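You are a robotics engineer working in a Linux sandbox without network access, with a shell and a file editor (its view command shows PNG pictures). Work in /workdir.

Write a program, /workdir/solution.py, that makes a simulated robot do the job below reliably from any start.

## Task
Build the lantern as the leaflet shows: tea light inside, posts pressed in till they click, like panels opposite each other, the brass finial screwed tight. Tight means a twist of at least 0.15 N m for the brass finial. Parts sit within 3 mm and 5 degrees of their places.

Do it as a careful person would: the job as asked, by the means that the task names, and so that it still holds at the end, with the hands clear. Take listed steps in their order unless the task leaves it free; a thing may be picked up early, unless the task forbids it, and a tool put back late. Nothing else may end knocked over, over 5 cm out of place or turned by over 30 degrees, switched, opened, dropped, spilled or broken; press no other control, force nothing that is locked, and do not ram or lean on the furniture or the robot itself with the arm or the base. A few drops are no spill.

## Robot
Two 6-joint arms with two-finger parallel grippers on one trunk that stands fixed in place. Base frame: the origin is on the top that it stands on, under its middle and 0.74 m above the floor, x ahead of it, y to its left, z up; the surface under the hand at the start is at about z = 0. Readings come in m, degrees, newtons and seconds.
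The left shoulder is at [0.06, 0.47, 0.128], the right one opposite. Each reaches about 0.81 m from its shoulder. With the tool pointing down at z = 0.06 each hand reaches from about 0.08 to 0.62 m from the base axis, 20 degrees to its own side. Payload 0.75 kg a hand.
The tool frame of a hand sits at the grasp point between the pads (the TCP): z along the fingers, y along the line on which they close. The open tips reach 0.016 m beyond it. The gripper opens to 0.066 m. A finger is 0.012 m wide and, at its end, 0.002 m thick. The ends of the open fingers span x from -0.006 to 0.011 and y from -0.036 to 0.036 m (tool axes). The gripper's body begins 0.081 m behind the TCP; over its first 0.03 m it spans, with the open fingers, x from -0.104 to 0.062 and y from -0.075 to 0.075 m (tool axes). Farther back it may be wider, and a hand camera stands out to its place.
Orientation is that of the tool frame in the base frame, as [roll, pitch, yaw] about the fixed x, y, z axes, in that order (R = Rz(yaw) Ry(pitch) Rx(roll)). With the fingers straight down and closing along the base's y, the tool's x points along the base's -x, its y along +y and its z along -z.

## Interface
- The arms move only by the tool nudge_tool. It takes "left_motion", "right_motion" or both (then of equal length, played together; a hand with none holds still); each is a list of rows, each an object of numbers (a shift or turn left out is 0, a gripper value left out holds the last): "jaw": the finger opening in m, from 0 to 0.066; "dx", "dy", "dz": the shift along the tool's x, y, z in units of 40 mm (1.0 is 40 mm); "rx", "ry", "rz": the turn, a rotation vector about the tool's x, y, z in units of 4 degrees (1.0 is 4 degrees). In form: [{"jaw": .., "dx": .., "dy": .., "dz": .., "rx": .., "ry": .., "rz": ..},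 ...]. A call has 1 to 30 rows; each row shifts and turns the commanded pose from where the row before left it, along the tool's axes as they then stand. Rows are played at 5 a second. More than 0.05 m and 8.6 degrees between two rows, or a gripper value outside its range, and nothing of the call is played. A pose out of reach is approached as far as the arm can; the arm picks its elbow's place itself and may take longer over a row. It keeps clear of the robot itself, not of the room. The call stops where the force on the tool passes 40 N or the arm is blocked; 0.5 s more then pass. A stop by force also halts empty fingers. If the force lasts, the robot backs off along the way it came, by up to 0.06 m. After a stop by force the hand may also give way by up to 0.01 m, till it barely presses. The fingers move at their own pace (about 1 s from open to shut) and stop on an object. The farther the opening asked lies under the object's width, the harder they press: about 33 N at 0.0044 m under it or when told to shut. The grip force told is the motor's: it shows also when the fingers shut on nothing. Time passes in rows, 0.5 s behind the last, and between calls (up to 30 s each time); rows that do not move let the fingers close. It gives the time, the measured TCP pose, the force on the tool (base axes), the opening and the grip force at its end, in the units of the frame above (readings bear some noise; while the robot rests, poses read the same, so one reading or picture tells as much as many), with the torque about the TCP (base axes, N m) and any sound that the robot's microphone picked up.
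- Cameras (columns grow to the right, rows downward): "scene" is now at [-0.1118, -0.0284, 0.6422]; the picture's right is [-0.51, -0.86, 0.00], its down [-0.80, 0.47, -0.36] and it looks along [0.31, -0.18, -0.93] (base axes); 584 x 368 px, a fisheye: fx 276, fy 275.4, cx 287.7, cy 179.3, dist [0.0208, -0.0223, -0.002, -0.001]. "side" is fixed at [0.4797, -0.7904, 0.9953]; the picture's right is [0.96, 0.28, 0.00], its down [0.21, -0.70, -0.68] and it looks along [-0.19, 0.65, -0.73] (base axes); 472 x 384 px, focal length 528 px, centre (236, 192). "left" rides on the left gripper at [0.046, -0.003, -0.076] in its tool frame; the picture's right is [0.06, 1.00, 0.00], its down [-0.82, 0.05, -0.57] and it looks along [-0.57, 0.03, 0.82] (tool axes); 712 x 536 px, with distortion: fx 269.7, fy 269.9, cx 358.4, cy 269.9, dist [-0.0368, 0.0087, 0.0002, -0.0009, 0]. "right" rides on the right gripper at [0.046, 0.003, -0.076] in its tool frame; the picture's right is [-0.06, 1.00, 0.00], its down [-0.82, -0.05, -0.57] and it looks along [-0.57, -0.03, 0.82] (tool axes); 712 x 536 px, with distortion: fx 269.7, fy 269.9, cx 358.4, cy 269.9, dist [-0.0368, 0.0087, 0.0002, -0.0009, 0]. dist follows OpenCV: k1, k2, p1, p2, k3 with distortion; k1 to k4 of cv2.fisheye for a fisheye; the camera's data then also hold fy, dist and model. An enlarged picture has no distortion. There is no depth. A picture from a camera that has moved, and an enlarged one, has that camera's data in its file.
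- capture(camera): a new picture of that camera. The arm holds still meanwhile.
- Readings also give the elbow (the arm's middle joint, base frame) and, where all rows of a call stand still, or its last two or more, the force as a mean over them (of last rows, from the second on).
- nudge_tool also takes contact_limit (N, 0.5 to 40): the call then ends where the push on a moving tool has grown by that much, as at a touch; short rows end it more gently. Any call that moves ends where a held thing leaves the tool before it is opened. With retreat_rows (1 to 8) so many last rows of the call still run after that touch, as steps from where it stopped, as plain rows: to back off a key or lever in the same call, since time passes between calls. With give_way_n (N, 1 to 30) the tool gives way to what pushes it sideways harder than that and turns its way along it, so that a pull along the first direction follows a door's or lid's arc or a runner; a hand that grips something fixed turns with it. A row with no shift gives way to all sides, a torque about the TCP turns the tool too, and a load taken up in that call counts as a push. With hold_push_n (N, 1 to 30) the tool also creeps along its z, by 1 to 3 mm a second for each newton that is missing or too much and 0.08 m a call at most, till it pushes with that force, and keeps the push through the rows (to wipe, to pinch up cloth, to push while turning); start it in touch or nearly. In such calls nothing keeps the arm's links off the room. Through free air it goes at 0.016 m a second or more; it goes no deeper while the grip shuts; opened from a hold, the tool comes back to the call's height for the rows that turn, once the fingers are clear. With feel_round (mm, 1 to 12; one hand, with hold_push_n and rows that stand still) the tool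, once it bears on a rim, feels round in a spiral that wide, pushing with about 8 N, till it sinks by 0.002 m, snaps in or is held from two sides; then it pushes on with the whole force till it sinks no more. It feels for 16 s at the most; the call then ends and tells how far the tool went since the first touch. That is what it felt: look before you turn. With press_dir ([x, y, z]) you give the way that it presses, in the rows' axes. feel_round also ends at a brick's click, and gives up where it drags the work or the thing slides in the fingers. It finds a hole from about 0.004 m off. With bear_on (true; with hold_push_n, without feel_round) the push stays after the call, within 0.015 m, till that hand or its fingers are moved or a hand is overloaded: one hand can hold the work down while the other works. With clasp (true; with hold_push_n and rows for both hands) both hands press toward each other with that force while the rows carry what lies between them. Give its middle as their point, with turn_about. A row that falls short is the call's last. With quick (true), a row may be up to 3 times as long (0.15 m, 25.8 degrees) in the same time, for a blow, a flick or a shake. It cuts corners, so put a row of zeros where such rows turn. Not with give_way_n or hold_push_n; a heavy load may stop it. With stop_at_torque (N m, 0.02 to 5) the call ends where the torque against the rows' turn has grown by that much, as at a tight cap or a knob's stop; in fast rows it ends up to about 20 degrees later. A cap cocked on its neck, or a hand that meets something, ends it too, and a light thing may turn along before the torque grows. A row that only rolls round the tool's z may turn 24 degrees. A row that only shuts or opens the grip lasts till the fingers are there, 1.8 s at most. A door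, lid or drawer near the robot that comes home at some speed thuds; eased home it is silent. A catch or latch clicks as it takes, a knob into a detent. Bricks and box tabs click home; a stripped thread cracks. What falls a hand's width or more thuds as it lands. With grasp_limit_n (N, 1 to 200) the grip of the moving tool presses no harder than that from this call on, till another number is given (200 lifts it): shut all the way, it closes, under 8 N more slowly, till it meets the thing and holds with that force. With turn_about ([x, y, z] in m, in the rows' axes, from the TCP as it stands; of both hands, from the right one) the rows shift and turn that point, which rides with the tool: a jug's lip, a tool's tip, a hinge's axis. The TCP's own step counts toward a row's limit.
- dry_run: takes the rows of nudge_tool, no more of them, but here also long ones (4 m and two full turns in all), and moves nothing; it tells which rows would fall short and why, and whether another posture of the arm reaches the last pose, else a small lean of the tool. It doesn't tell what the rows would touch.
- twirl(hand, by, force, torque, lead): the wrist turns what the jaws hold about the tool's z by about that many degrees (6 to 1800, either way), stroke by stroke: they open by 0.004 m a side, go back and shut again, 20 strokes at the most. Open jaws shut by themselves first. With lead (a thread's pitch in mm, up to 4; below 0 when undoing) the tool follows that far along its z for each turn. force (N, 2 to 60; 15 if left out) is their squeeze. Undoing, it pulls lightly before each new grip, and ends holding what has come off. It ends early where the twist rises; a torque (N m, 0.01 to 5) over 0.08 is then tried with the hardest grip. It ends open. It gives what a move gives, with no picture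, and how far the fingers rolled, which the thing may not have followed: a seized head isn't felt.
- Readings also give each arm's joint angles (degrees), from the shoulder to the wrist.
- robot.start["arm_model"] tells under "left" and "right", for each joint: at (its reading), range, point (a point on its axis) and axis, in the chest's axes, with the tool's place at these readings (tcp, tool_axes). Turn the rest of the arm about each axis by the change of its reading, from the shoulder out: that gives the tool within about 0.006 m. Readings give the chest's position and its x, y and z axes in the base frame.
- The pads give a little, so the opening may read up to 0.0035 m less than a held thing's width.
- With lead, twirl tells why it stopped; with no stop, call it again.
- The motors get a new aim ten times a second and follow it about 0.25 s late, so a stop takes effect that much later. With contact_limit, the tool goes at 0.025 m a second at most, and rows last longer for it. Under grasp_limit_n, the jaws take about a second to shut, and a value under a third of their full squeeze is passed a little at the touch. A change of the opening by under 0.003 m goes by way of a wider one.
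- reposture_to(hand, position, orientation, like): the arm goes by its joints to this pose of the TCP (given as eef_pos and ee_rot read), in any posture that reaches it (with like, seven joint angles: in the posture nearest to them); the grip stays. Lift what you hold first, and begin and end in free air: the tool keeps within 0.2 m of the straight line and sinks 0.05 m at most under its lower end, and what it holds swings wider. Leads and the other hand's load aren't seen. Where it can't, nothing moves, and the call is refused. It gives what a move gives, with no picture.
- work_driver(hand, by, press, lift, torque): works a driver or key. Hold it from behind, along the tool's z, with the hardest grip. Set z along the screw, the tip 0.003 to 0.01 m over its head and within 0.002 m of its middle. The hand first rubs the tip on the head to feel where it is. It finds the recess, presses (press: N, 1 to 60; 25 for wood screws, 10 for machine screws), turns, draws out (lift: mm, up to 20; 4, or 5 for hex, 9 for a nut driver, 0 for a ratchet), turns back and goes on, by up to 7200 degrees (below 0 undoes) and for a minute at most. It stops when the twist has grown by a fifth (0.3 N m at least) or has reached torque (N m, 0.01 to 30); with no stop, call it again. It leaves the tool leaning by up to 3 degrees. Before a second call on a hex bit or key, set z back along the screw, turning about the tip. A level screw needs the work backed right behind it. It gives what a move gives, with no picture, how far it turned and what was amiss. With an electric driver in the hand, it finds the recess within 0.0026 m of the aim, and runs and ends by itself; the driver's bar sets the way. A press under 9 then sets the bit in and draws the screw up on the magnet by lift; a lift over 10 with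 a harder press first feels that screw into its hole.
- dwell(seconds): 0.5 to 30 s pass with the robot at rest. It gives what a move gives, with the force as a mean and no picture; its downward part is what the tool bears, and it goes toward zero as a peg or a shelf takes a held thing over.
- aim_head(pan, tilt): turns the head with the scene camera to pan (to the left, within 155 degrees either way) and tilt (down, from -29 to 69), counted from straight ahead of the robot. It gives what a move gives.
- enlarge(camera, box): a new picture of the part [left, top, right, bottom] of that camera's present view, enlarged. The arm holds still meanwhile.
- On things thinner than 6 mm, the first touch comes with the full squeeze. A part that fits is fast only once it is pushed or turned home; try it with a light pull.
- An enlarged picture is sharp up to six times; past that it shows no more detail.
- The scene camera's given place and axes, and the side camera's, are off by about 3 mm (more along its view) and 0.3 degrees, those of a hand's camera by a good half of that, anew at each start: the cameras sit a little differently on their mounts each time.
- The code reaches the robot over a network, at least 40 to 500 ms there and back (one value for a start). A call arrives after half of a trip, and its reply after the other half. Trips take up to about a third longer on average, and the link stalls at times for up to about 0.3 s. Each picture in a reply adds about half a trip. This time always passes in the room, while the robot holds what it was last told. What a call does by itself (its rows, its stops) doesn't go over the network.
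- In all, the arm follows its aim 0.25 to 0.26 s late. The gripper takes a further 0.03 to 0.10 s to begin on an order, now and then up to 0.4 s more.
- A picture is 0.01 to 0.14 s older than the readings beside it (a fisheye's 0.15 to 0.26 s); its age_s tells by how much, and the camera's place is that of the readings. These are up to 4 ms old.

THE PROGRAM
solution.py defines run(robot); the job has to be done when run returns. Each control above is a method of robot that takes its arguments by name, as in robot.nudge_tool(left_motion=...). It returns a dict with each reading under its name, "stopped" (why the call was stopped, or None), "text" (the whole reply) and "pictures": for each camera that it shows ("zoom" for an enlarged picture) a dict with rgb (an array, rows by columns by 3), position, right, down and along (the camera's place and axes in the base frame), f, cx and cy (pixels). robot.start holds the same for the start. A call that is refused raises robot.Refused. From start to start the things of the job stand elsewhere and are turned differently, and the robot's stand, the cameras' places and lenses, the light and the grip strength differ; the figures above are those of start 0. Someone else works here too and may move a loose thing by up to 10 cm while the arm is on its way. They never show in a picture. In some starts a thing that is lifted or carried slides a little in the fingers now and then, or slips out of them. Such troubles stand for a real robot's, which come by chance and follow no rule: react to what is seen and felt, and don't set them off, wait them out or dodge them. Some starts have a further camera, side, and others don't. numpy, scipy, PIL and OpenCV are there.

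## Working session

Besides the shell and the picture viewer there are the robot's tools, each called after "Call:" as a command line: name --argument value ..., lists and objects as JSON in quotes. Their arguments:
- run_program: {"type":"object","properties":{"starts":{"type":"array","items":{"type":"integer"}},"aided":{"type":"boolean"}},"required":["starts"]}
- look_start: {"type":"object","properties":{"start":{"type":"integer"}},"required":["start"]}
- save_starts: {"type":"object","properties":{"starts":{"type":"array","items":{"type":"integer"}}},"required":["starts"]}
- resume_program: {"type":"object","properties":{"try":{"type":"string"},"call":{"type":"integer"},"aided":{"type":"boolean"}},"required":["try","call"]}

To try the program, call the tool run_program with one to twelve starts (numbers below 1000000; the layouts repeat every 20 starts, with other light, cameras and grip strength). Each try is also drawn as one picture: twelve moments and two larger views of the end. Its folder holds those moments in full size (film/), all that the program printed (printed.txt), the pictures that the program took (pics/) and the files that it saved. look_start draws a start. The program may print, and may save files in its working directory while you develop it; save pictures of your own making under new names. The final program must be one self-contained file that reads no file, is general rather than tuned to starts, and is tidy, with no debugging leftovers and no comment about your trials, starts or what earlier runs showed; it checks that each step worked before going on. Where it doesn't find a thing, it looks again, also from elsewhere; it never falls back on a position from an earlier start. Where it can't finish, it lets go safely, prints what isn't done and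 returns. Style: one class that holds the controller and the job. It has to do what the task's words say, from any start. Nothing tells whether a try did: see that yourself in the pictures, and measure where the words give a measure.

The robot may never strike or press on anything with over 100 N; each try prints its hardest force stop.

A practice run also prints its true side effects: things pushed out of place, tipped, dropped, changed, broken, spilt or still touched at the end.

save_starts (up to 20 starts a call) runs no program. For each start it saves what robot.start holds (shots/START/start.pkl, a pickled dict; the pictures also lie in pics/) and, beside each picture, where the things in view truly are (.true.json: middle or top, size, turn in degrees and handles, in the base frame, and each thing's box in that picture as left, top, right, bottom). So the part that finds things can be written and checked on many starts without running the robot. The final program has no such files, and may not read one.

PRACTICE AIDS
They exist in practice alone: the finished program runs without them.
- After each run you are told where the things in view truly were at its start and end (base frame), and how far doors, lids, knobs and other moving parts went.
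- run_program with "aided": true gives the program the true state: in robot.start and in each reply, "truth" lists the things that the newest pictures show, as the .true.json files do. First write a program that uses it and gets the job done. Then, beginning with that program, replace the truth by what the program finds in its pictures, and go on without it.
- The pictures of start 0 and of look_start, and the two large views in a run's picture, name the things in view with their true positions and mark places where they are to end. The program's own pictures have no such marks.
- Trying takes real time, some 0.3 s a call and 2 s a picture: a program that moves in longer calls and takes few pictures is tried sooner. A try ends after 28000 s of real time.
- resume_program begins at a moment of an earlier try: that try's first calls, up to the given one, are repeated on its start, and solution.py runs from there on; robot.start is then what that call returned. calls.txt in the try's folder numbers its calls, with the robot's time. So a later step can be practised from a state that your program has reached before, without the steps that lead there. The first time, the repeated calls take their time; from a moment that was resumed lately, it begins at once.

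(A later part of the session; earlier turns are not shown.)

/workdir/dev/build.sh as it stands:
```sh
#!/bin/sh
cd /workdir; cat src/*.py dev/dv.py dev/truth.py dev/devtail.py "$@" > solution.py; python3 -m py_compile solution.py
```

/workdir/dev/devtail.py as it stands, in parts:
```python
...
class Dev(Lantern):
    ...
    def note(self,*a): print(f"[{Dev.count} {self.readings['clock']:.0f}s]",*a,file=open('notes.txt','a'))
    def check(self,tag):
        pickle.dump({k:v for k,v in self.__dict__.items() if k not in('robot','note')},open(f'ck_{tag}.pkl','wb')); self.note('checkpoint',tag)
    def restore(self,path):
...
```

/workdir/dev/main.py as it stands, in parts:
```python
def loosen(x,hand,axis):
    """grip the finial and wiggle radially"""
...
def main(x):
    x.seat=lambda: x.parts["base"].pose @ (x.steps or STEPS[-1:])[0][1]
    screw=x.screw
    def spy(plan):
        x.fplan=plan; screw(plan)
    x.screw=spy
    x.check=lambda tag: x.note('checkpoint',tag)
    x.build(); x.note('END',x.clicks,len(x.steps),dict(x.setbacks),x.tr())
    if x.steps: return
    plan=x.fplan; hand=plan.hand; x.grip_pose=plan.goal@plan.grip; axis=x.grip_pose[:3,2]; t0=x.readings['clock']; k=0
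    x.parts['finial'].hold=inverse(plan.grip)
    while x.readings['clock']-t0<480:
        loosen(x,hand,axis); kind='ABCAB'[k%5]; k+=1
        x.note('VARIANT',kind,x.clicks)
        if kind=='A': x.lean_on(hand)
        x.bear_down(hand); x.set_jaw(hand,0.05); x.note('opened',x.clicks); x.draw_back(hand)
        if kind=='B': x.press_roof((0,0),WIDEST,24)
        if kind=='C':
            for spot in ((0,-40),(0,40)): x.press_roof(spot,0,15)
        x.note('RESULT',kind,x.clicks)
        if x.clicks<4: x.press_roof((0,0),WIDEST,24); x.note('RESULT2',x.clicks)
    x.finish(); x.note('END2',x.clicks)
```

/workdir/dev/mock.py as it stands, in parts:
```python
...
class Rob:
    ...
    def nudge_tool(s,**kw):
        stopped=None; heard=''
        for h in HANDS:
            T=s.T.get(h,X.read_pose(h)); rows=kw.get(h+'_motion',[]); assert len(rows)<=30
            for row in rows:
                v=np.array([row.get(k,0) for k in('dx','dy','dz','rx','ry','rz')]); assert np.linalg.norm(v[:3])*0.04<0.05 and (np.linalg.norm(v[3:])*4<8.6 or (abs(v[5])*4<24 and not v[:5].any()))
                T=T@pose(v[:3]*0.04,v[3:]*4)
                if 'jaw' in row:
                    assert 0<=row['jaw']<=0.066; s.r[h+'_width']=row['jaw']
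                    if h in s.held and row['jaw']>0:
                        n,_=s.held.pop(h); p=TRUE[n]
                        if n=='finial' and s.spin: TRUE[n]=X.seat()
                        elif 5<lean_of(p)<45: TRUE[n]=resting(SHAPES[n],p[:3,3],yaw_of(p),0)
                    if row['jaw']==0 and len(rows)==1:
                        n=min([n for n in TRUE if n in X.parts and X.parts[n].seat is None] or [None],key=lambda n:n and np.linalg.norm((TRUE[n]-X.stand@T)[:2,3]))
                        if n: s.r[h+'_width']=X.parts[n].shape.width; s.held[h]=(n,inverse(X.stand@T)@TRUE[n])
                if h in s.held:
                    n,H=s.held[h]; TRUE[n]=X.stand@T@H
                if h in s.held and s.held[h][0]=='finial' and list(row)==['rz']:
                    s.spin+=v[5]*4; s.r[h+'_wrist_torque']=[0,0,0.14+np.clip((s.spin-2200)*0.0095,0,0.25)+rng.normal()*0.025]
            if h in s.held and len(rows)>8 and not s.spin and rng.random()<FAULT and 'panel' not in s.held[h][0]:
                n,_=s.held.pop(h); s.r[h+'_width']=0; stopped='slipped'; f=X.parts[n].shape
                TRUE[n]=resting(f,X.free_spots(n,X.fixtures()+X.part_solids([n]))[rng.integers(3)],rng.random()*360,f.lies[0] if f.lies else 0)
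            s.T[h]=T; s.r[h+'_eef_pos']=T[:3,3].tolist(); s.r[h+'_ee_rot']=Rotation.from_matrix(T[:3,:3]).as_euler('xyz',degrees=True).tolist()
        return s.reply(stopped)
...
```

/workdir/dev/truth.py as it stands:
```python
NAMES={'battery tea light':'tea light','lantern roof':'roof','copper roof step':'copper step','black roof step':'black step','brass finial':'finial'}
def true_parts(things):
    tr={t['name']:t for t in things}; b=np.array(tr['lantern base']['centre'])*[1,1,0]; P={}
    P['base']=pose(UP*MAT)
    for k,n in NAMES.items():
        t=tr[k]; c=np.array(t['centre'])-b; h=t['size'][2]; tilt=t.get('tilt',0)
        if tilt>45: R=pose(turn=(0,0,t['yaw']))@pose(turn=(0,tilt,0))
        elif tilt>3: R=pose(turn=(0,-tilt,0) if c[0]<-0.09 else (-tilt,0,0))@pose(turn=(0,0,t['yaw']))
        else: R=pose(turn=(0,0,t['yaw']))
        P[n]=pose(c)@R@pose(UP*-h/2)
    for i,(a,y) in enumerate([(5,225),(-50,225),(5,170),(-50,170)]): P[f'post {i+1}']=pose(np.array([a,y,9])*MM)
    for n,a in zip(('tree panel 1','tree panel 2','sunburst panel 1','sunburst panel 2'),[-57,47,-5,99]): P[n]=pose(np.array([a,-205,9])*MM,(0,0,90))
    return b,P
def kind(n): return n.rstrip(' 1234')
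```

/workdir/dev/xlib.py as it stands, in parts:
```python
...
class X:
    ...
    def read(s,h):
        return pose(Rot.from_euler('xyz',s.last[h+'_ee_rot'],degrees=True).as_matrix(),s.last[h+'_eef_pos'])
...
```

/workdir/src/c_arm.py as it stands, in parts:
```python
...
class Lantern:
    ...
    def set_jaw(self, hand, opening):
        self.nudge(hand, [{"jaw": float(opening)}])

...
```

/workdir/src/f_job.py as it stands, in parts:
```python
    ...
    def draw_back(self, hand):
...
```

```bash
cd /workdir; sed -i "s/if k not in('robot','note')}/if k not in('robot','note') and not callable(v)}/" dev/devtail.py; sed -i "/x.check=lambda/d" dev/main.py; python3 - <<'E'
s=open('/workdir/dev/main.py').read()
s=s.replace("        loosen(x,hand,axis); kind=","""        try: loosen(x,hand,axis)
        except Mishap as m: x.note('LOOSEN FAILED',m); x.arms[hand].held=None; x.set_jaw(hand,0.05); x.draw_back(hand); break
        kind=""")
open('/workdir/dev/main.py','w').write(s)
E
sed -i "s/if n in X.parts and X.parts\[n\].seat is None\]/if n in X.parts and (X.parts[n].seat is None or (n=='finial' and np.linalg.norm((TRUE[n]-X.stand@T)[:3,3])<0.03))]/" dev/mock.py; export OMP_NUM_THREADS=1; sh dev/build.sh dev/main.py; timeout 550 python3 dev/mock.py 11 | tail -5; grep "CRASH\|MISHAP\|END\|ROOF\|RESULT\|LOOSEN\|down" /tmp/mock/11/notes.txt | sed -n '1,8p;20,44p' | cut -c1-130
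```

```text
11 calls 956 left 0 real 72 {'slips': np.int64(0)}
[133 133s] down 75 [-0.   0.  74.7  0.  -0.  -0. ] [1.1, -0.3, 0.1]
[134 134s] down 53 [-0.   0.  52.5  0.   0.  -0. ] [1.1, -0.3, 0.1]
[135 135s] down 30 [ 0.   0.  30.3  0.  -0.  -0. ] [1.1, -0.3, 0.1]
[136 136s] down 8 [-0.  0.  8.  0. -0. -0.] [1.1, -0.3, 0.1]
[137 137s] down -1 [-0. -0. -1.  0.  0. -0.] [1.1, -0.3, 0.1]
[152 152s] down 75 [-0.  -0.  74.8  0.  -0.  -0. ] [-1.3, 0.5, 0.2]
[153 153s] down 53 [-0.  -0.  52.5  0.  -0.   0. ] [-1.3, 0.5, 0.2]
[154 154s] down 30 [-0.  -0.  30.2  0.  -0.  -0. ] [-1.3, 0.5, 0.2]
[192 192s] down -1 [ 0. -0. -1. -0.  0.  0.] [-1.3, 0.5, 0.2]
[206 206s] down -1 [-0. -0. -1.  0.  0. -0.] [1.1, -0.3, 0.1]
[379 379s] ROOF (0, 0) right [  -0.     0.1  163.8 -180.     6.   -90. ] 2.1 0
[397 397s] ROOF (0, 0) right [  -0.     0.1  163.8 -180.     6.   -90. ] 2.1 0
[413 413s] ROOF (0, 0) right [  -0.     0.1  163.8 -180.     6.   -90. ] 2.1 0
[446 446s] END 4 0 {'slips': np.int64(0)} 
[458 458s] LOOSENED 4
[467 467s] RESULT A 4
[479 479s] LOOSENED 4
[482 482s] ROOF (0, 0) right [  -0.     0.1  163.8 -180.     6.   -90. ] 2.1 4
[495 495s] RESULT B 4
[508 508s] LOOSENED 4
[511 511s] ROOF (0, -40) right [  -0.   -39.9  163.8 -180.     6.   -90. ] 2.1 4
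[524 524s] ROOF (0, 40) left [ -0.   39.9 163.8 180.    6.   90. ] 2.6 4
[535 535s] RESULT C 4
[548 548s] LOOSENED 4
[557 557s] RESULT A 4
[569 569s] LOOSENED 4
[572 572s] ROOF (0, 0) right [  -0.     0.1  163.8 -180.     6.   -90. ] 2.1 4
[585 585s] RESULT B 4
[598 598s] LOOSENED 4
[607 607s] RESULT A 4
[619 619s] LOOSENED 4
[622 622s] ROOF (0, 0) right [  -0.     0.1  163.8 -180.     6.   -90. ] 2.1 4
[635 635s] RESULT B 4
```

Call:
run_program --starts '[501,504,505,507,508,510,511,513,514,516,517,519]'

```text
start 501: the program ran to its end; ended at 618 s after 297 calls; force stops 0; side effects: none; picture: runs/034_start501/film.png
truly, at the start (base frame, m): battery tea light middle [0.31, -0.112, 0.029], turned -65.0 degrees; copper tree panel middle [0.158, -0.2, 0.061], turned -90.0 degrees; gold sunburst panel middle [0.21, -0.2, 0.061], turned -90.0 degrees; copper tree panel middle [0.262, -0.2, 0.061], turned -90.0 degrees; gold sunburst panel middle [0.314, -0.2, 0.061], turned -90.0 degrees; lantern roof middle [0.347, 0.245, 0.038], turned -85.0 degrees; copper roof step middle [0.384, 0.053, 0.015], turned -44.0 degrees; black roof step middle [0.255, 0.137, 0.015], turned 15.0 degrees; grooved post middle [0.165, 0.175, 0.071], turned -90.0 degrees; grooved post middle [0.22, 0.175, 0.071], turned -90.0 degrees; grooved post middle [0.165, 0.23, 0.071], turned -90.0 degrees; grooved post middle [0.22, 0.23, 0.071], turned -90.0 degrees; brass finial middle [0.31, 0.11, 0.027], turned 3.0 degrees; lantern project board middle [0.265, 0.005, 0.015], turned -90.0 degrees; lantern base middle [0.215, 0.005, 0.02], turned -90.0 degrees; lantern leaflet middle [0.53, 0.019, 0.133], turned -90.0 degrees
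truly, at the end (base frame, m): battery tea light middle [0.215, 0.004, 0.041], turned -97.0 degrees; copper tree panel middle [0.162, -0.204, 0.07], turned -90.0 degrees; gold sunburst panel middle [0.21, -0.2, 0.061], turned -90.0 degrees; copper tree panel middle [0.262, -0.2, 0.061], turned -90.0 degrees; gold sunburst panel middle [0.314, -0.2, 0.061], turned -90.0 degrees; lantern roof middle [0.347, 0.245, 0.038], turned -85.0 degrees; copper roof step middle [0.384, 0.053, 0.015], turned -44.0 degrees; black roof step middle [0.255, 0.137, 0.015], turned 15.0 degrees; grooved post middle [0.263, -0.043, 0.083], turned -91.0 degrees; grooved post middle [0.167, 0.053, 0.083], turned -90.0 degrees; grooved post middle [0.167, -0.043, 0.083], turned 180.0 degrees; grooved post middle [0.263, 0.053, 0.084], turned -90.0 degrees; brass finial middle [0.31, 0.11, 0.027], turned 3.0 degrees; red t-shirt middle [0.35, 0.429, 0.039]; blue t-shirt middle [0.359, -0.409, 0.038]; white shirt tray middle [0.355, 0.425, 0.025], turned -90.0 degrees
Stopped: the panel 1 is nowhere to be seen. Not done: tree panel, tree panel, sunburst panel, sunburst panel, roof, copper step, black step, finial.
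real 1206

start 504: the program ran to its end; ended at 1845 s after 914 calls; force stops 0; side effects: none; picture: runs/034_start504/film.png
truly, at the start (base frame, m): battery tea light middle [0.38, 0.09, 0.029], turned -43.0 degrees; copper tree panel middle [0.208, -0.2, 0.061], turned -90.0 degrees; gold sunburst panel middle [0.26, -0.2, 0.061], turned -90.0 degrees; copper tree panel middle [0.312, -0.2, 0.061], turned -90.0 degrees; gold sunburst panel middle [0.364, -0.2, 0.061], turned -90.0 degrees; lantern roof middle [0.387, 0.227, 0.038], turned -87.0 degrees; copper roof step middle [0.382, 0.001, 0.015], turned -71.0 degrees; black roof step middle [0.44, -0.066, 0.015], turned 162.0 degrees; grooved post middle [0.215, 0.175, 0.071], turned -90.0 degrees; grooved post middle [0.27, 0.175, 0.071], turned -90.0 degrees; grooved post middle [0.215, 0.23, 0.071], turned -90.0 degrees; grooved post middle [0.27, 0.23, 0.071], turned -90.0 degrees; brass finial middle [0.129, 0.151, 0.018], turned 176.0 degrees; lantern project board middle [0.315, 0.005, 0.015], turned -90.0 degrees; lantern base middle [0.265, 0.005, 0.02], turned -90.0 degrees; lantern leaflet middle [0.575, 0.005, 0.133], turned -90.0 degrees
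truly, at the end (base frame, m): battery tea light middle [0.265, 0.004, 0.041], turned -51.0 degrees; copper tree panel middle [0.266, 0.053, 0.083], turned 0.0 degrees; gold sunburst panel middle [0.313, 0.005, 0.083], turned -90.0 degrees; copper tree panel middle [0.265, -0.043, 0.083], turned 180.0 degrees; gold sunburst panel middle [0.218, 0.005, 0.083], turned -90.0 degrees; lantern roof middle [0.265, 0.006, 0.165], turned 180.0 degrees; copper roof step middle [0.265, 0.006, 0.164], turned -91.0 degrees; black roof step middle [0.265, 0.006, 0.176], turned -91.0 degrees; grooved post middle [0.314, 0.053, 0.083], turned 180.0 degrees; grooved post middle [0.218, 0.053, 0.083], turned -90.0 degrees; grooved post middle [0.313, -0.043, 0.083], turned -90.0 degrees; grooved post middle [0.217, -0.043, 0.083], turned -90.0 degrees; brass finial middle [0.265, 0.006, 0.2], turned -138.0 degrees; red t-shirt middle [0.4, 0.429, 0.039]; blue t-shirt middle [0.409, -0.41, 0.038]; white shirt tray middle [0.405, 0.425, 0.025], turned -90.0 degrees
real 3359

start 505: the program ran to its end; ended at 1145 s after 475 calls; force stops 0; side effects: none; picture: runs/034_start505/film.png
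truly, at the start (base frame, m): battery tea light middle [0.179, 0.159, 0.029], turned -71.0 degrees; copper tree panel middle [0.158, -0.15, 0.061], turned -90.0 degrees; gold sunburst panel middle [0.21, -0.15, 0.061], turned -90.0 degrees; copper tree panel middle [0.262, -0.15, 0.061], turned -90.0 degrees; gold sunburst panel middle [0.314, -0.15, 0.061], turned -90.0 degrees; lantern roof middle [0.337, 0.277, 0.038], turned -87.0 degrees; copper roof step middle [0.346, -0.062, 0.015], turned 165.0 degrees; black roof step middle [0.394, 0.006, 0.015], turned 160.0 degrees; grooved post middle [0.165, 0.225, 0.071], turned -90.0 degrees; grooved post middle [0.22, 0.225, 0.071], turned -90.0 degrees; grooved post middle [0.165, 0.28, 0.071], turned -90.0 degrees; grooved post middle [0.22, 0.28, 0.071], turned -90.0 degrees; brass finial middle [0.205, -0.234, 0.027], turned -147.0 degrees; lantern base middle [0.215, 0.055, 0.02], turned -90.0 degrees; lantern project board middle [0.265, 0.055, 0.015], turned -90.0 degrees; lantern leaflet middle [0.525, 0.055, 0.133], turned -90.0 degrees
truly, at the end (base frame, m): battery tea light middle [0.215, 0.056, 0.041], turned -87.0 degrees; copper tree panel middle [0.215, 0.104, 0.083], turned 1.0 degrees; gold sunburst panel middle [0.262, 0.056, 0.084], turned -90.0 degrees; copper tree panel middle [0.214, 0.008, 0.084], turned -179.0 degrees; gold sunburst panel middle [0.167, 0.055, 0.083], turned -91.0 degrees; lantern roof middle [0.216, 0.059, 0.17], turned -91.0 degrees; copper roof step middle [0.216, 0.059, 0.169], turned 179.0 degrees; black roof step middle [0.217, 0.059, 0.181], turned 179.0 degrees; grooved post middle [0.263, 0.104, 0.083], turned -180.0 degrees; grooved post middle [0.167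, 0.103, 0.083], turned -90.0 degrees; grooved post middle [0.166, 0.007, 0.083], turned -90.0 degrees; grooved post middle [0.262, 0.008, 0.084], turned -90.0 degrees; brass finial middle [0.22, 0.059, 0.211], turned 41.0 degrees; red t-shirt middle [0.35, 0.479, 0.039]; blue t-shirt middle [0.359, -0.359, 0.038]; white shirt tray middle [0.355, 0.475, 0.025], turned -90.0 degrees
Stopped: the finial is nowhere to be seen. Not done: finial.
real 2090

start 507: the program ran to its end; ended at 1738 s after 938 calls; force stops 2, the hardest at 40 N; side effects: none; picture: runs/034_start507/film.png
truly, at the start (base frame, m): battery tea light middle [0.336, 0.116, 0.029], turned -64.0 degrees; copper tree panel middle [0.258, -0.2, 0.061], turned -90.0 degrees; gold sunburst panel middle [0.31, -0.2, 0.061], turned -90.0 degrees; copper tree panel middle [0.362, -0.2, 0.061], turned -90.0 degrees; gold sunburst panel middle [0.414, -0.2, 0.061], turned -90.0 degrees; lantern roof middle [0.437, 0.227, 0.038], turned -87.0 degrees; copper roof step middle [0.2, -0.097, 0.012], turned -68.0 degrees; black roof step middle [0.235, 0.107, 0.015], turned 38.0 degrees; grooved post middle [0.265, 0.175, 0.071], turned -90.0 degrees; grooved post middle [0.32, 0.175, 0.071], turned -90.0 degrees; grooved post middle [0.265, 0.23, 0.071], turned -90.0 degrees; grooved post middle [0.32, 0.23, 0.071], turned -90.0 degrees; brass finial middle [0.177, -0.157, 0.009], turned 98.0 degrees; lantern base middle [0.315, 0.005, 0.02], turned -90.0 degrees; lantern project board middle [0.365, 0.005, 0.015], turned -90.0 degrees; lantern leaflet middle [0.625, 0.005, 0.133], turned -90.0 degrees
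truly, at the end (base frame, m): battery tea light middle [0.317, 0.012, 0.041], turned -78.0 degrees; copper tree panel middle [0.316, 0.059, 0.083], turned 1.0 degrees; gold sunburst panel middle [0.269, 0.011, 0.083], turned -90.0 degrees; copper tree panel middle [0.318, -0.037, 0.083], turned -179.0 degrees; gold sunburst panel middle [0.365, 0.012, 0.083], turned -89.0 degrees; lantern roof middle [0.318, 0.011, 0.165], turned -179.0 degrees; copper roof step middle [0.318, 0.012, 0.164], turned -89.0 degrees; black roof step middle [0.318, 0.012, 0.176], turned 0.0 degrees; grooved post middle [0.364, 0.06, 0.083], turned -179.0 degrees; grooved post middle [0.268, 0.058, 0.083], turned -90.0 degrees; grooved post middle [0.365, -0.036, 0.083], turned -89.0 degrees; grooved post middle [0.27, -0.038, 0.083], turned -89.0 degrees; brass finial middle [0.318, 0.011, 0.2], turned -160.0 degrees; lantern base middle [0.317, 0.011, 0.02], turned -89.0 degrees; lantern project board middle [0.365, 0.006, 0.015], turned -90.0 degrees; blue t-shirt middle [0.459, -0.409, 0.038]
Not done: a post is not clicked home.
CRASH
real 3301

start 508: the program ran to its end; ended at 1323 s after 644 calls; force stops 1, the hardest at 41 N; side effects: ln roof is still touched; picture: runs/034_start508/film.png
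truly, at the start (base frame, m): battery tea light middle [0.361, 0.158, 0.029], turned 1.0 degrees; copper tree panel middle [0.208, -0.15, 0.061], turned -90.0 degrees; gold sunburst panel middle [0.26, -0.15, 0.061], turned -90.0 degrees; copper tree panel middle [0.312, -0.15, 0.061], turned -90.0 degrees; gold sunburst panel middle [0.364, -0.15, 0.061], turned -90.0 degrees; lantern roof middle [0.387, 0.277, 0.038], turned -87.0 degrees; copper roof step middle [0.413, -0.116, 0.015], turned 174.0 degrees; black roof step middle [0.447, 0.146, 0.015], turned 10.0 degrees; grooved post middle [0.215, 0.225, 0.071], turned -90.0 degrees; grooved post middle [0.27, 0.225, 0.071], turned -90.0 degrees; grooved post middle [0.215, 0.28, 0.071], turned -90.0 degrees; grooved post middle [0.27, 0.28, 0.071], turned -90.0 degrees; brass finial middle [0.358, -0.074, 0.027], turned 99.0 degrees; lantern base middle [0.265, 0.055, 0.02], turned -90.0 degrees; lantern project board middle [0.315, 0.055, 0.015], turned -90.0 degrees; lantern leaflet middle [0.575, 0.055, 0.133], turned -90.0 degrees
truly, at the end (base frame, m): battery tea light middle [0.266, 0.055, 0.041], turned -14.0 degrees; copper tree panel middle [0.266, 0.102, 0.083], turned -1.0 degrees; gold sunburst panel middle [0.313, 0.054, 0.083], turned -91.0 degrees; copper tree panel middle [0.265, 0.006, 0.083], turned 180.0 degrees; gold sunburst panel middle [0.217, 0.055, 0.083], turned -91.0 degrees; lantern roof middle [0.265, 0.054, 0.165], turned 179.0 degrees; copper roof step middle [0.265, 0.054, 0.164], turned -91.0 degrees; black roof step middle [0.265, 0.054, 0.176], turned -91.0 degrees; grooved post middle [0.217, 0.007, 0.083], turned 179.0 degrees; grooved post middle [0.218, 0.103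, 0.083], turned 179.0 degrees; grooved post middle [0.313, 0.006, 0.083], turned 180.0 degrees; grooved post middle [0.314, 0.102, 0.083], turned -91.0 degrees; brass finial middle [0.265, 0.054, 0.2], turned 25.0 degrees; lantern base middle [0.265, 0.054, 0.02], turned -90.0 degrees; lantern project board middle [0.315, 0.055, 0.015], turned -90.0 degrees; blue t-shirt middle [0.409, -0.36, 0.038]
CRASH
real 2673

start 510: the program ran to its end; ended at 1866 s after 874 calls; force stops 1, the hardest at 42 N; side effects: ln roof is still touched; picture: runs/034_start510/film.png
truly, at the start (base frame, m): battery tea light middle [0.148, -0.052, 0.024], turned -45.0 degrees; copper tree panel middle [0.208, -0.2, 0.061], turned -90.0 degrees; gold sunburst panel middle [0.26, -0.2, 0.061], turned -90.0 degrees; copper tree panel middle [0.312, -0.2, 0.061], turned -90.0 degrees; gold sunburst panel middle [0.364, -0.2, 0.061], turned -90.0 degrees; lantern roof middle [0.183, 0.325, 0.035], turned 95.0 degrees; copper roof step middle [0.43, 0.011, 0.015], turned -18.0 degrees; black roof step middle [0.242, 0.108, 0.015], turned 177.0 degrees; grooved post middle [0.215, 0.175, 0.071], turned -90.0 degrees; grooved post middle [0.27, 0.175, 0.071], turned -90.0 degrees; grooved post middle [0.215, 0.23, 0.071], turned -90.0 degrees; grooved post middle [0.27, 0.23, 0.071], turned -90.0 degrees; brass finial middle [0.392, -0.067, 0.027], turned -72.0 degrees; lantern base middle [0.265, 0.005, 0.02], turned -90.0 degrees; lantern project board middle [0.315, 0.005, 0.015], turned -90.0 degrees; blue t-shirt middle [0.409, -0.41, 0.038]
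truly, at the end (base frame, m): battery tea light middle [0.263, 0.006, 0.041], turned 31.0 degrees; copper tree panel middle [0.264, 0.055, 0.083], turned -1.0 degrees; gold sunburst panel middle [0.311, 0.006, 0.083], turned -91.0 degrees; copper tree panel middle [0.263, -0.041, 0.083], turned 179.0 degrees; gold sunburst panel middle [0.215, 0.008, 0.083], turned -91.0 degrees; lantern roof middle [0.264, 0.007, 0.165], turned 0.0 degrees; copper roof step middle [0.264, 0.007, 0.164], turned -90.0 degrees; black roof step middle [0.264, 0.007, 0.176], turned 179.0 degrees; grooved post middle [0.312, 0.054, 0.083], turned 179.0 degrees; grooved post middle [0.216, 0.056, 0.083], turned -91.0 degrees; grooved post middle [0.311, -0.042, 0.083], turned -91.0 degrees; grooved post middle [0.215, -0.041, 0.083], turned -91.0 degrees; brass finial middle [0.264, 0.007, 0.2], turned -78.0 degrees; lantern base middle [0.263, 0.007, 0.02], turned -91.0 degrees; lantern project board middle [0.315, 0.005, 0.015], turned -90.0 degrees; red t-shirt middle [0.4, 0.429, 0.039]
CRASH
real 3490

start 511: the program ran to its end; ended at 1835 s after 892 calls; force stops 1, the hardest at 41 N; side effects: none; picture: runs/034_start511/film.png
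truly, at the start (base frame, m): battery tea light middle [0.359, -0.111, 0.029], turned 45.0 degrees; copper tree panel middle [0.258, -0.2, 0.061], turned -90.0 degrees; gold sunburst panel middle [0.31, -0.2, 0.061], turned -90.0 degrees; copper tree panel middle [0.362, -0.2, 0.061], turned -90.0 degrees; gold sunburst panel middle [0.414, -0.2, 0.061], turned -90.0 degrees; lantern roof middle [0.437, 0.227, 0.038], turned -87.0 degrees; copper roof step middle [0.418, -0.043, 0.015], turned -94.0 degrees; black roof step middle [0.466, -0.202, 0.015], turned -153.0 degrees; grooved post middle [0.265, 0.175, 0.071], turned -90.0 degrees; grooved post middle [0.32, 0.175, 0.071], turned -90.0 degrees; grooved post middle [0.265, 0.23, 0.071], turned -90.0 degrees; grooved post middle [0.32, 0.23, 0.071], turned -90.0 degrees; brass finial middle [0.098, -0.186, 0.018], turned -168.0 degrees; lantern base middle [0.315, 0.005, 0.02], turned -90.0 degrees; lantern project board middle [0.365, 0.005, 0.015], turned -90.0 degrees; blue t-shirt middle [0.459, -0.409, 0.038]
truly, at the end (base frame, m): battery tea light middle [0.317, 0.0, 0.041], turned 147.0 degrees; copper tree panel middle [0.319, 0.049, 0.083], turned -2.0 degrees; gold sunburst panel middle [0.365, -0.001, 0.083], turned -93.0 degrees; copper tree panel middle [0.315, -0.046, 0.083], turned 177.0 degrees; gold sunburst panel middle [0.269, 0.004, 0.083], turned -93.0 degrees; lantern roof middle [0.317, 0.002, 0.165], turned 177.0 degrees; copper roof step middle [0.317, 0.001, 0.164], turned -3.0 degrees; black roof step middle [0.317, 0.001, 0.176], turned -93.0 degrees; grooved post middle [0.267, -0.044, 0.083], turned 177.0 degrees; grooved post middle [0.271, 0.052, 0.083], turned 178.0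 degrees; grooved post middle [0.363, -0.049, 0.083], turned 177.0 degrees; grooved post middle [0.367, 0.047, 0.083], turned -93.0 degrees; brass finial middle [0.317, 0.001, 0.2], turned -174.0 degrees; red t-shirt middle [0.45, 0.429, 0.039]; white shirt tray middle [0.455, 0.425, 0.025], turned -90.0 degrees; blue t-shirt middle [0.459, -0.409, 0.038]
CRASH
real 3547

start 513: the program ran to its end; ended at 1868 s after 888 calls; force stops 0; side effects: none; picture: runs/034_start513/film.png
truly, at the start (base frame, m): battery tea light middle [0.176, -0.099, 0.029], turned -177.0 degrees; copper tree panel middle [0.208, -0.2, 0.061], turned -90.0 degrees; gold sunburst panel middle [0.26, -0.2, 0.061], turned -90.0 degrees; copper tree panel middle [0.312, -0.2, 0.061], turned -90.0 degrees; gold sunburst panel middle [0.364, -0.2, 0.061], turned -90.0 degrees; lantern roof middle [0.387, 0.227, 0.038], turned -87.0 degrees; copper roof step middle [0.409, 0.117, 0.015], turned 0.0 degrees; black roof step middle [0.153, -0.01, 0.012], turned -51.0 degrees; grooved post middle [0.215, 0.175, 0.071], turned -90.0 degrees; grooved post middle [0.27, 0.175, 0.071], turned -90.0 degrees; grooved post middle [0.215, 0.23, 0.071], turned -90.0 degrees; grooved post middle [0.27, 0.23, 0.071], turned -90.0 degrees; brass finial middle [0.34, -0.117, 0.027], turned 87.0 degrees; lantern base middle [0.265, 0.005, 0.02], turned -90.0 degrees; lantern project board middle [0.315, 0.005, 0.015], turned -90.0 degrees; lantern leaflet middle [0.575, 0.005, 0.133], turned -90.0 degrees
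truly, at the end (base frame, m): battery tea light middle [0.265, 0.003, 0.041], turned -170.0 degrees; copper tree panel middle [0.266, 0.051, 0.083], turned -1.0 degrees; gold sunburst panel middle [0.313, 0.002, 0.083], turned -91.0 degrees; copper tree panel middle [0.264, -0.045, 0.083], turned 179.0 degrees; gold sunburst panel middle [0.217, 0.004, 0.083], turned -91.0 degrees; lantern roof middle [0.265, 0.003, 0.165], turned 179.0 degrees; copper roof step middle [0.265, 0.003, 0.164], turned -2.0 degrees; black roof step middle [0.265, 0.003, 0.176], turned -2.0 degrees; grooved post middle [0.314, 0.05, 0.083], turned 179.0 degrees; grooved post middle [0.218, 0.053, 0.083], turned -91.0 degrees; grooved post middle [0.312, -0.046, 0.083], turned -91.0 degrees; grooved post middle [0.216, -0.043, 0.083], turned -91.0 degrees; brass finial middle [0.265, 0.003, 0.2], turned -166.0 degrees; red t-shirt middle [0.4, 0.429, 0.039]; blue t-shirt middle [0.409, -0.41, 0.038]; white shirt tray middle [0.405, 0.425, 0.025], turned -90.0 degrees
real 3412

start 514: the program ran to its end; ended at 1685 s after 923 calls; force stops 0; side effects: none; picture: runs/034_start514/film.png
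truly, at the start (base frame, m): battery tea light middle [0.316, -0.054, 0.029], turned 127.0 degrees; copper tree panel middle [0.208, -0.15, 0.061], turned -90.0 degrees; gold sunburst panel middle [0.26, -0.15, 0.061], turned -90.0 degrees; copper tree panel middle [0.312, -0.15, 0.061], turned -90.0 degrees; gold sunburst panel middle [0.364, -0.15, 0.061], turned -90.0 degrees; lantern roof middle [0.387, 0.277, 0.038], turned -87.0 degrees; copper roof step middle [0.082, -0.13, 0.006], turned -33.0 degrees; black roof step middle [0.38, 0.102, 0.015], turned -118.0 degrees; grooved post middle [0.215, 0.225, 0.071], turned -90.0 degrees; grooved post middle [0.27, 0.225, 0.071], turned -90.0 degrees; grooved post middle [0.215, 0.28, 0.071], turned -90.0 degrees; grooved post middle [0.27, 0.28, 0.071], turned -90.0 degrees; brass finial middle [0.427, -0.197, 0.027], turned 3.0 degrees; lantern base middle [0.265, 0.055, 0.02], turned -90.0 degrees; lantern project board middle [0.315, 0.055, 0.015], turned -90.0 degrees; blue t-shirt middle [0.409, -0.359, 0.038]
truly, at the end (base frame, m): battery tea light middle [0.265, 0.056, 0.041], turned 127.0 degrees; copper tree panel middle [0.266, 0.102, 0.083], turned -1.0 degrees; gold sunburst panel middle [0.314, 0.055, 0.083], turned -91.0 degrees; copper tree panel middle [0.265, 0.007, 0.083], turned 179.0 degrees; gold sunburst panel middle [0.218, 0.056, 0.083], turned -91.0 degrees; lantern roof middle [0.265, 0.056, 0.165], turned 179.0 degrees; copper roof step middle [0.265, 0.055, 0.164], turned -1.0 degrees; black roof step middle [0.265, 0.056, 0.176], turned -91.0 degrees; grooved post middle [0.217, 0.007, 0.083], turned 179.0 degrees; grooved post middle [0.218, 0.103, 0.083], turned 179.0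 degrees; grooved post middle [0.313, 0.006, 0.083], turned 179.0 degrees; grooved post middle [0.314, 0.102, 0.083], turned -91.0 degrees; brass finial middle [0.265, 0.056, 0.2], turned -68.0 degrees; red t-shirt middle [0.4, 0.479, 0.039]; blue t-shirt middle [0.409, -0.359, 0.038]; white shirt tray middle [0.405, 0.475, 0.025], turned -90.0 degrees
real 3317

start 516: the program ran to its end; ended at 1758 s after 955 calls; force stops 0; side effects: none; picture: runs/034_start516/film.png
truly, at the start (base frame, m): battery tea light middle [0.218, 0.335, 0.029], turned -122.0 degrees; copper tree panel middle [0.158, -0.15, 0.061], turned -90.0 degrees; gold sunburst panel middle [0.21, -0.15, 0.061], turned -90.0 degrees; copper tree panel middle [0.262, -0.15, 0.061], turned -90.0 degrees; gold sunburst panel middle [0.314, -0.15, 0.061], turned -90.0 degrees; lantern roof middle [0.337, 0.277, 0.038], turned -87.0 degrees; copper roof step middle [0.172, -0.051, 0.015], turned -97.0 degrees; black roof step middle [0.393, 0.157, 0.015], turned -22.0 degrees; grooved post middle [0.165, 0.225, 0.071], turned -90.0 degrees; grooved post middle [0.22, 0.225, 0.071], turned -90.0 degrees; grooved post middle [0.165, 0.28, 0.071], turned -90.0 degrees; grooved post middle [0.22, 0.28, 0.071], turned -90.0 degrees; brass finial middle [0.075, 0.021, 0.009], turned 36.0 degrees; lantern project board middle [0.265, 0.055, 0.015], turned -90.0 degrees; lantern base middle [0.215, 0.055, 0.02], turned -90.0 degrees; red t-shirt middle [0.35, 0.479, 0.039]
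truly, at the end (base frame, m): battery tea light middle [0.216, 0.056, 0.041], turned -83.0 degrees; copper tree panel middle [0.215, 0.104, 0.083], turned -1.0 degrees; gold sunburst panel middle [0.263, 0.055, 0.083], turned -91.0 degrees; copper tree panel middle [0.215, 0.008, 0.083], turned 179.0 degrees; gold sunburst panel middle [0.167, 0.056, 0.083], turned -90.0 degrees; lantern roof middle [0.216, 0.056, 0.165], turned 179.0 degrees; copper roof step middle [0.216, 0.057, 0.164], turned -91.0 degrees; black roof step middle [0.216, 0.057, 0.176], turned -91.0 degrees; grooved post middle [0.263, 0.103, 0.083], turned 179.0 degrees; grooved post middle [0.168, 0.104, 0.083], turned -91.0 degrees; grooved post middle [0.167, 0.008, 0.083], turned -91.0 degrees; grooved post middle [0.263, 0.008, 0.083], turned -91.0 degrees; brass finial middle [0.216, 0.056, 0.2], turned 10.0 degrees; red t-shirt middle [0.35, 0.479, 0.039]; blue t-shirt middle [0.359, -0.359, 0.038]; white shirt tray middle [0.355, 0.475, 0.025], turned -90.0 degrees
Not done: a post is not clicked home.
real 3347

start 517: the program ran to its end; ended at 1302 s after 529 calls; force stops 0; side effects: none; picture: runs/034_start517/film.png
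truly, at the start (base frame, m): battery tea light middle [0.168, 0.154, 0.029], turned 153.0 degrees; copper tree panel middle [0.208, -0.2, 0.061], turned -90.0 degrees; gold sunburst panel middle [0.26, -0.2, 0.061], turned -90.0 degrees; copper tree panel middle [0.312, -0.2, 0.061], turned -90.0 degrees; gold sunburst panel middle [0.364, -0.2, 0.061], turned -90.0 degrees; lantern roof middle [0.387, 0.227, 0.038], turned -87.0 degrees; copper roof step middle [0.272, 0.115, 0.015], turned -153.0 degrees; black roof step middle [0.365, -0.002, 0.015], turned 165.0 degrees; grooved post middle [0.215, 0.175, 0.071], turned -90.0 degrees; grooved post middle [0.27, 0.175, 0.071], turned -90.0 degrees; grooved post middle [0.215, 0.23, 0.071], turned -90.0 degrees; grooved post middle [0.27, 0.23, 0.071], turned -90.0 degrees; brass finial middle [0.356, 0.1, 0.027], turned 0.0 degrees; lantern base middle [0.265, 0.005, 0.02], turned -90.0 degrees; lantern project board middle [0.315, 0.005, 0.015], turned -90.0 degrees; red t-shirt middle [0.4, 0.429, 0.039]
truly, at the end (base frame, m): battery tea light middle [0.248, 0.007, 0.041], turned 105.0 degrees; copper tree panel middle [0.207, -0.2, 0.061], turned -90.0 degrees; gold sunburst panel middle [0.259, -0.2, 0.061], turned -90.0 degrees; copper tree panel middle [0.311, -0.2, 0.061], turned -90.0 degrees; gold sunburst panel middle [0.363, -0.2, 0.061], turned -90.0 degrees; lantern roof middle [0.387, 0.227, 0.038], turned -87.0 degrees; copper roof step middle [0.066, -0.135, 0.006], turned -60.0 degrees; black roof step middle [0.064, 0.143, 0.006], turned 60.0 degrees; grooved post middle [0.262, -0.084, 0.017], turned 80.0 degrees; grooved post middle [0.349, -0.061, 0.029], turned 92.0 degrees;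 grooved post middle [0.201, -0.04, 0.039], turned -102.0 degrees; grooved post middle [0.29, -0.045, 0.083], turned -96.0 degrees; brass finial middle [0.356, 0.1, 0.027], turned 0.0 degrees; red t-shirt middle [0.4, 0.429, 0.039]; blue t-shirt middle [0.409, -0.41, 0.038]; grey shirt tray middle [0.405, -0.415, 0.025], turned -90.0 degrees
Stopped: the post can't be gripped. Not done: post, post, post, tree panel, tree panel, sunburst panel, sunburst panel, roof, copper step, black step, finial.
real 2348

start 519: the program ran to its end; ended at 1666 s after 973 calls; force stops 0; side effects: none; picture: runs/034_start519/film.png
truly, at the start (base frame, m): battery tea light middle [0.257, -0.065, 0.029], turned -89.0 degrees; copper tree panel middle [0.208, -0.15, 0.061], turned -90.0 degrees; gold sunburst panel middle [0.26, -0.15, 0.061], turned -90.0 degrees; copper tree panel middle [0.312, -0.15, 0.061], turned -90.0 degrees; gold sunburst panel middle [0.364, -0.15, 0.061], turned -90.0 degrees; lantern roof middle [0.387, 0.277, 0.038], turned -87.0 degrees; copper roof step middle [0.405, 0.108, 0.015], turned -30.0 degrees; black roof step middle [0.405, -0.135, 0.015], turned -100.0 degrees; grooved post middle [0.215, 0.225, 0.071], turned -90.0 degrees; grooved post middle [0.27, 0.225, 0.071], turned -90.0 degrees; grooved post middle [0.215, 0.28, 0.071], turned -90.0 degrees; grooved post middle [0.27, 0.28, 0.071], turned -90.0 degrees; brass finial middle [0.197, -0.221, 0.027], turned 101.0 degrees; lantern base middle [0.265, 0.055, 0.02], turned -90.0 degrees; blue t-shirt middle [0.409, -0.359, 0.038]; lantern project board middle [0.315, 0.055, 0.015], turned -90.0 degrees
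truly, at the end (base frame, m): battery tea light middle [0.265, 0.053, 0.041], turned -86.0 degrees; copper tree panel middle [0.264, 0.102, 0.083], turned 0.0 degrees; gold sunburst panel middle [0.313, 0.054, 0.083], turned -90.0 degrees; copper tree panel middle [0.265, 0.006, 0.083], turned 180.0 degrees; gold sunburst panel middle [0.216, 0.054, 0.083], turned -90.0 degrees; lantern roof middle [0.264, 0.054, 0.165], turned -90.0 degrees; copper roof step middle [0.264, 0.054, 0.164], turned 0.0 degrees; black roof step middle [0.264, 0.054, 0.176], turned 180.0 degrees; grooved post middle [0.313, 0.102, 0.083], turned -180.0 degrees; grooved post middle [0.217, 0.102, 0.083], turned -90.0 degrees; grooved post middle [0.313, 0.006, 0.083], turned -90.0 degrees; grooved post middle [0.217, 0.006, 0.083], turned -90.0 degrees; brass finial middle [0.264, 0.054, 0.2], turned 146.0 degrees; red t-shirt middle [0.4, 0.479, 0.039]; blue t-shirt middle [0.409, -0.359, 0.038]; white shirt tray middle [0.405, 0.475, 0.025], turned -90.0 degrees
real 3293
```

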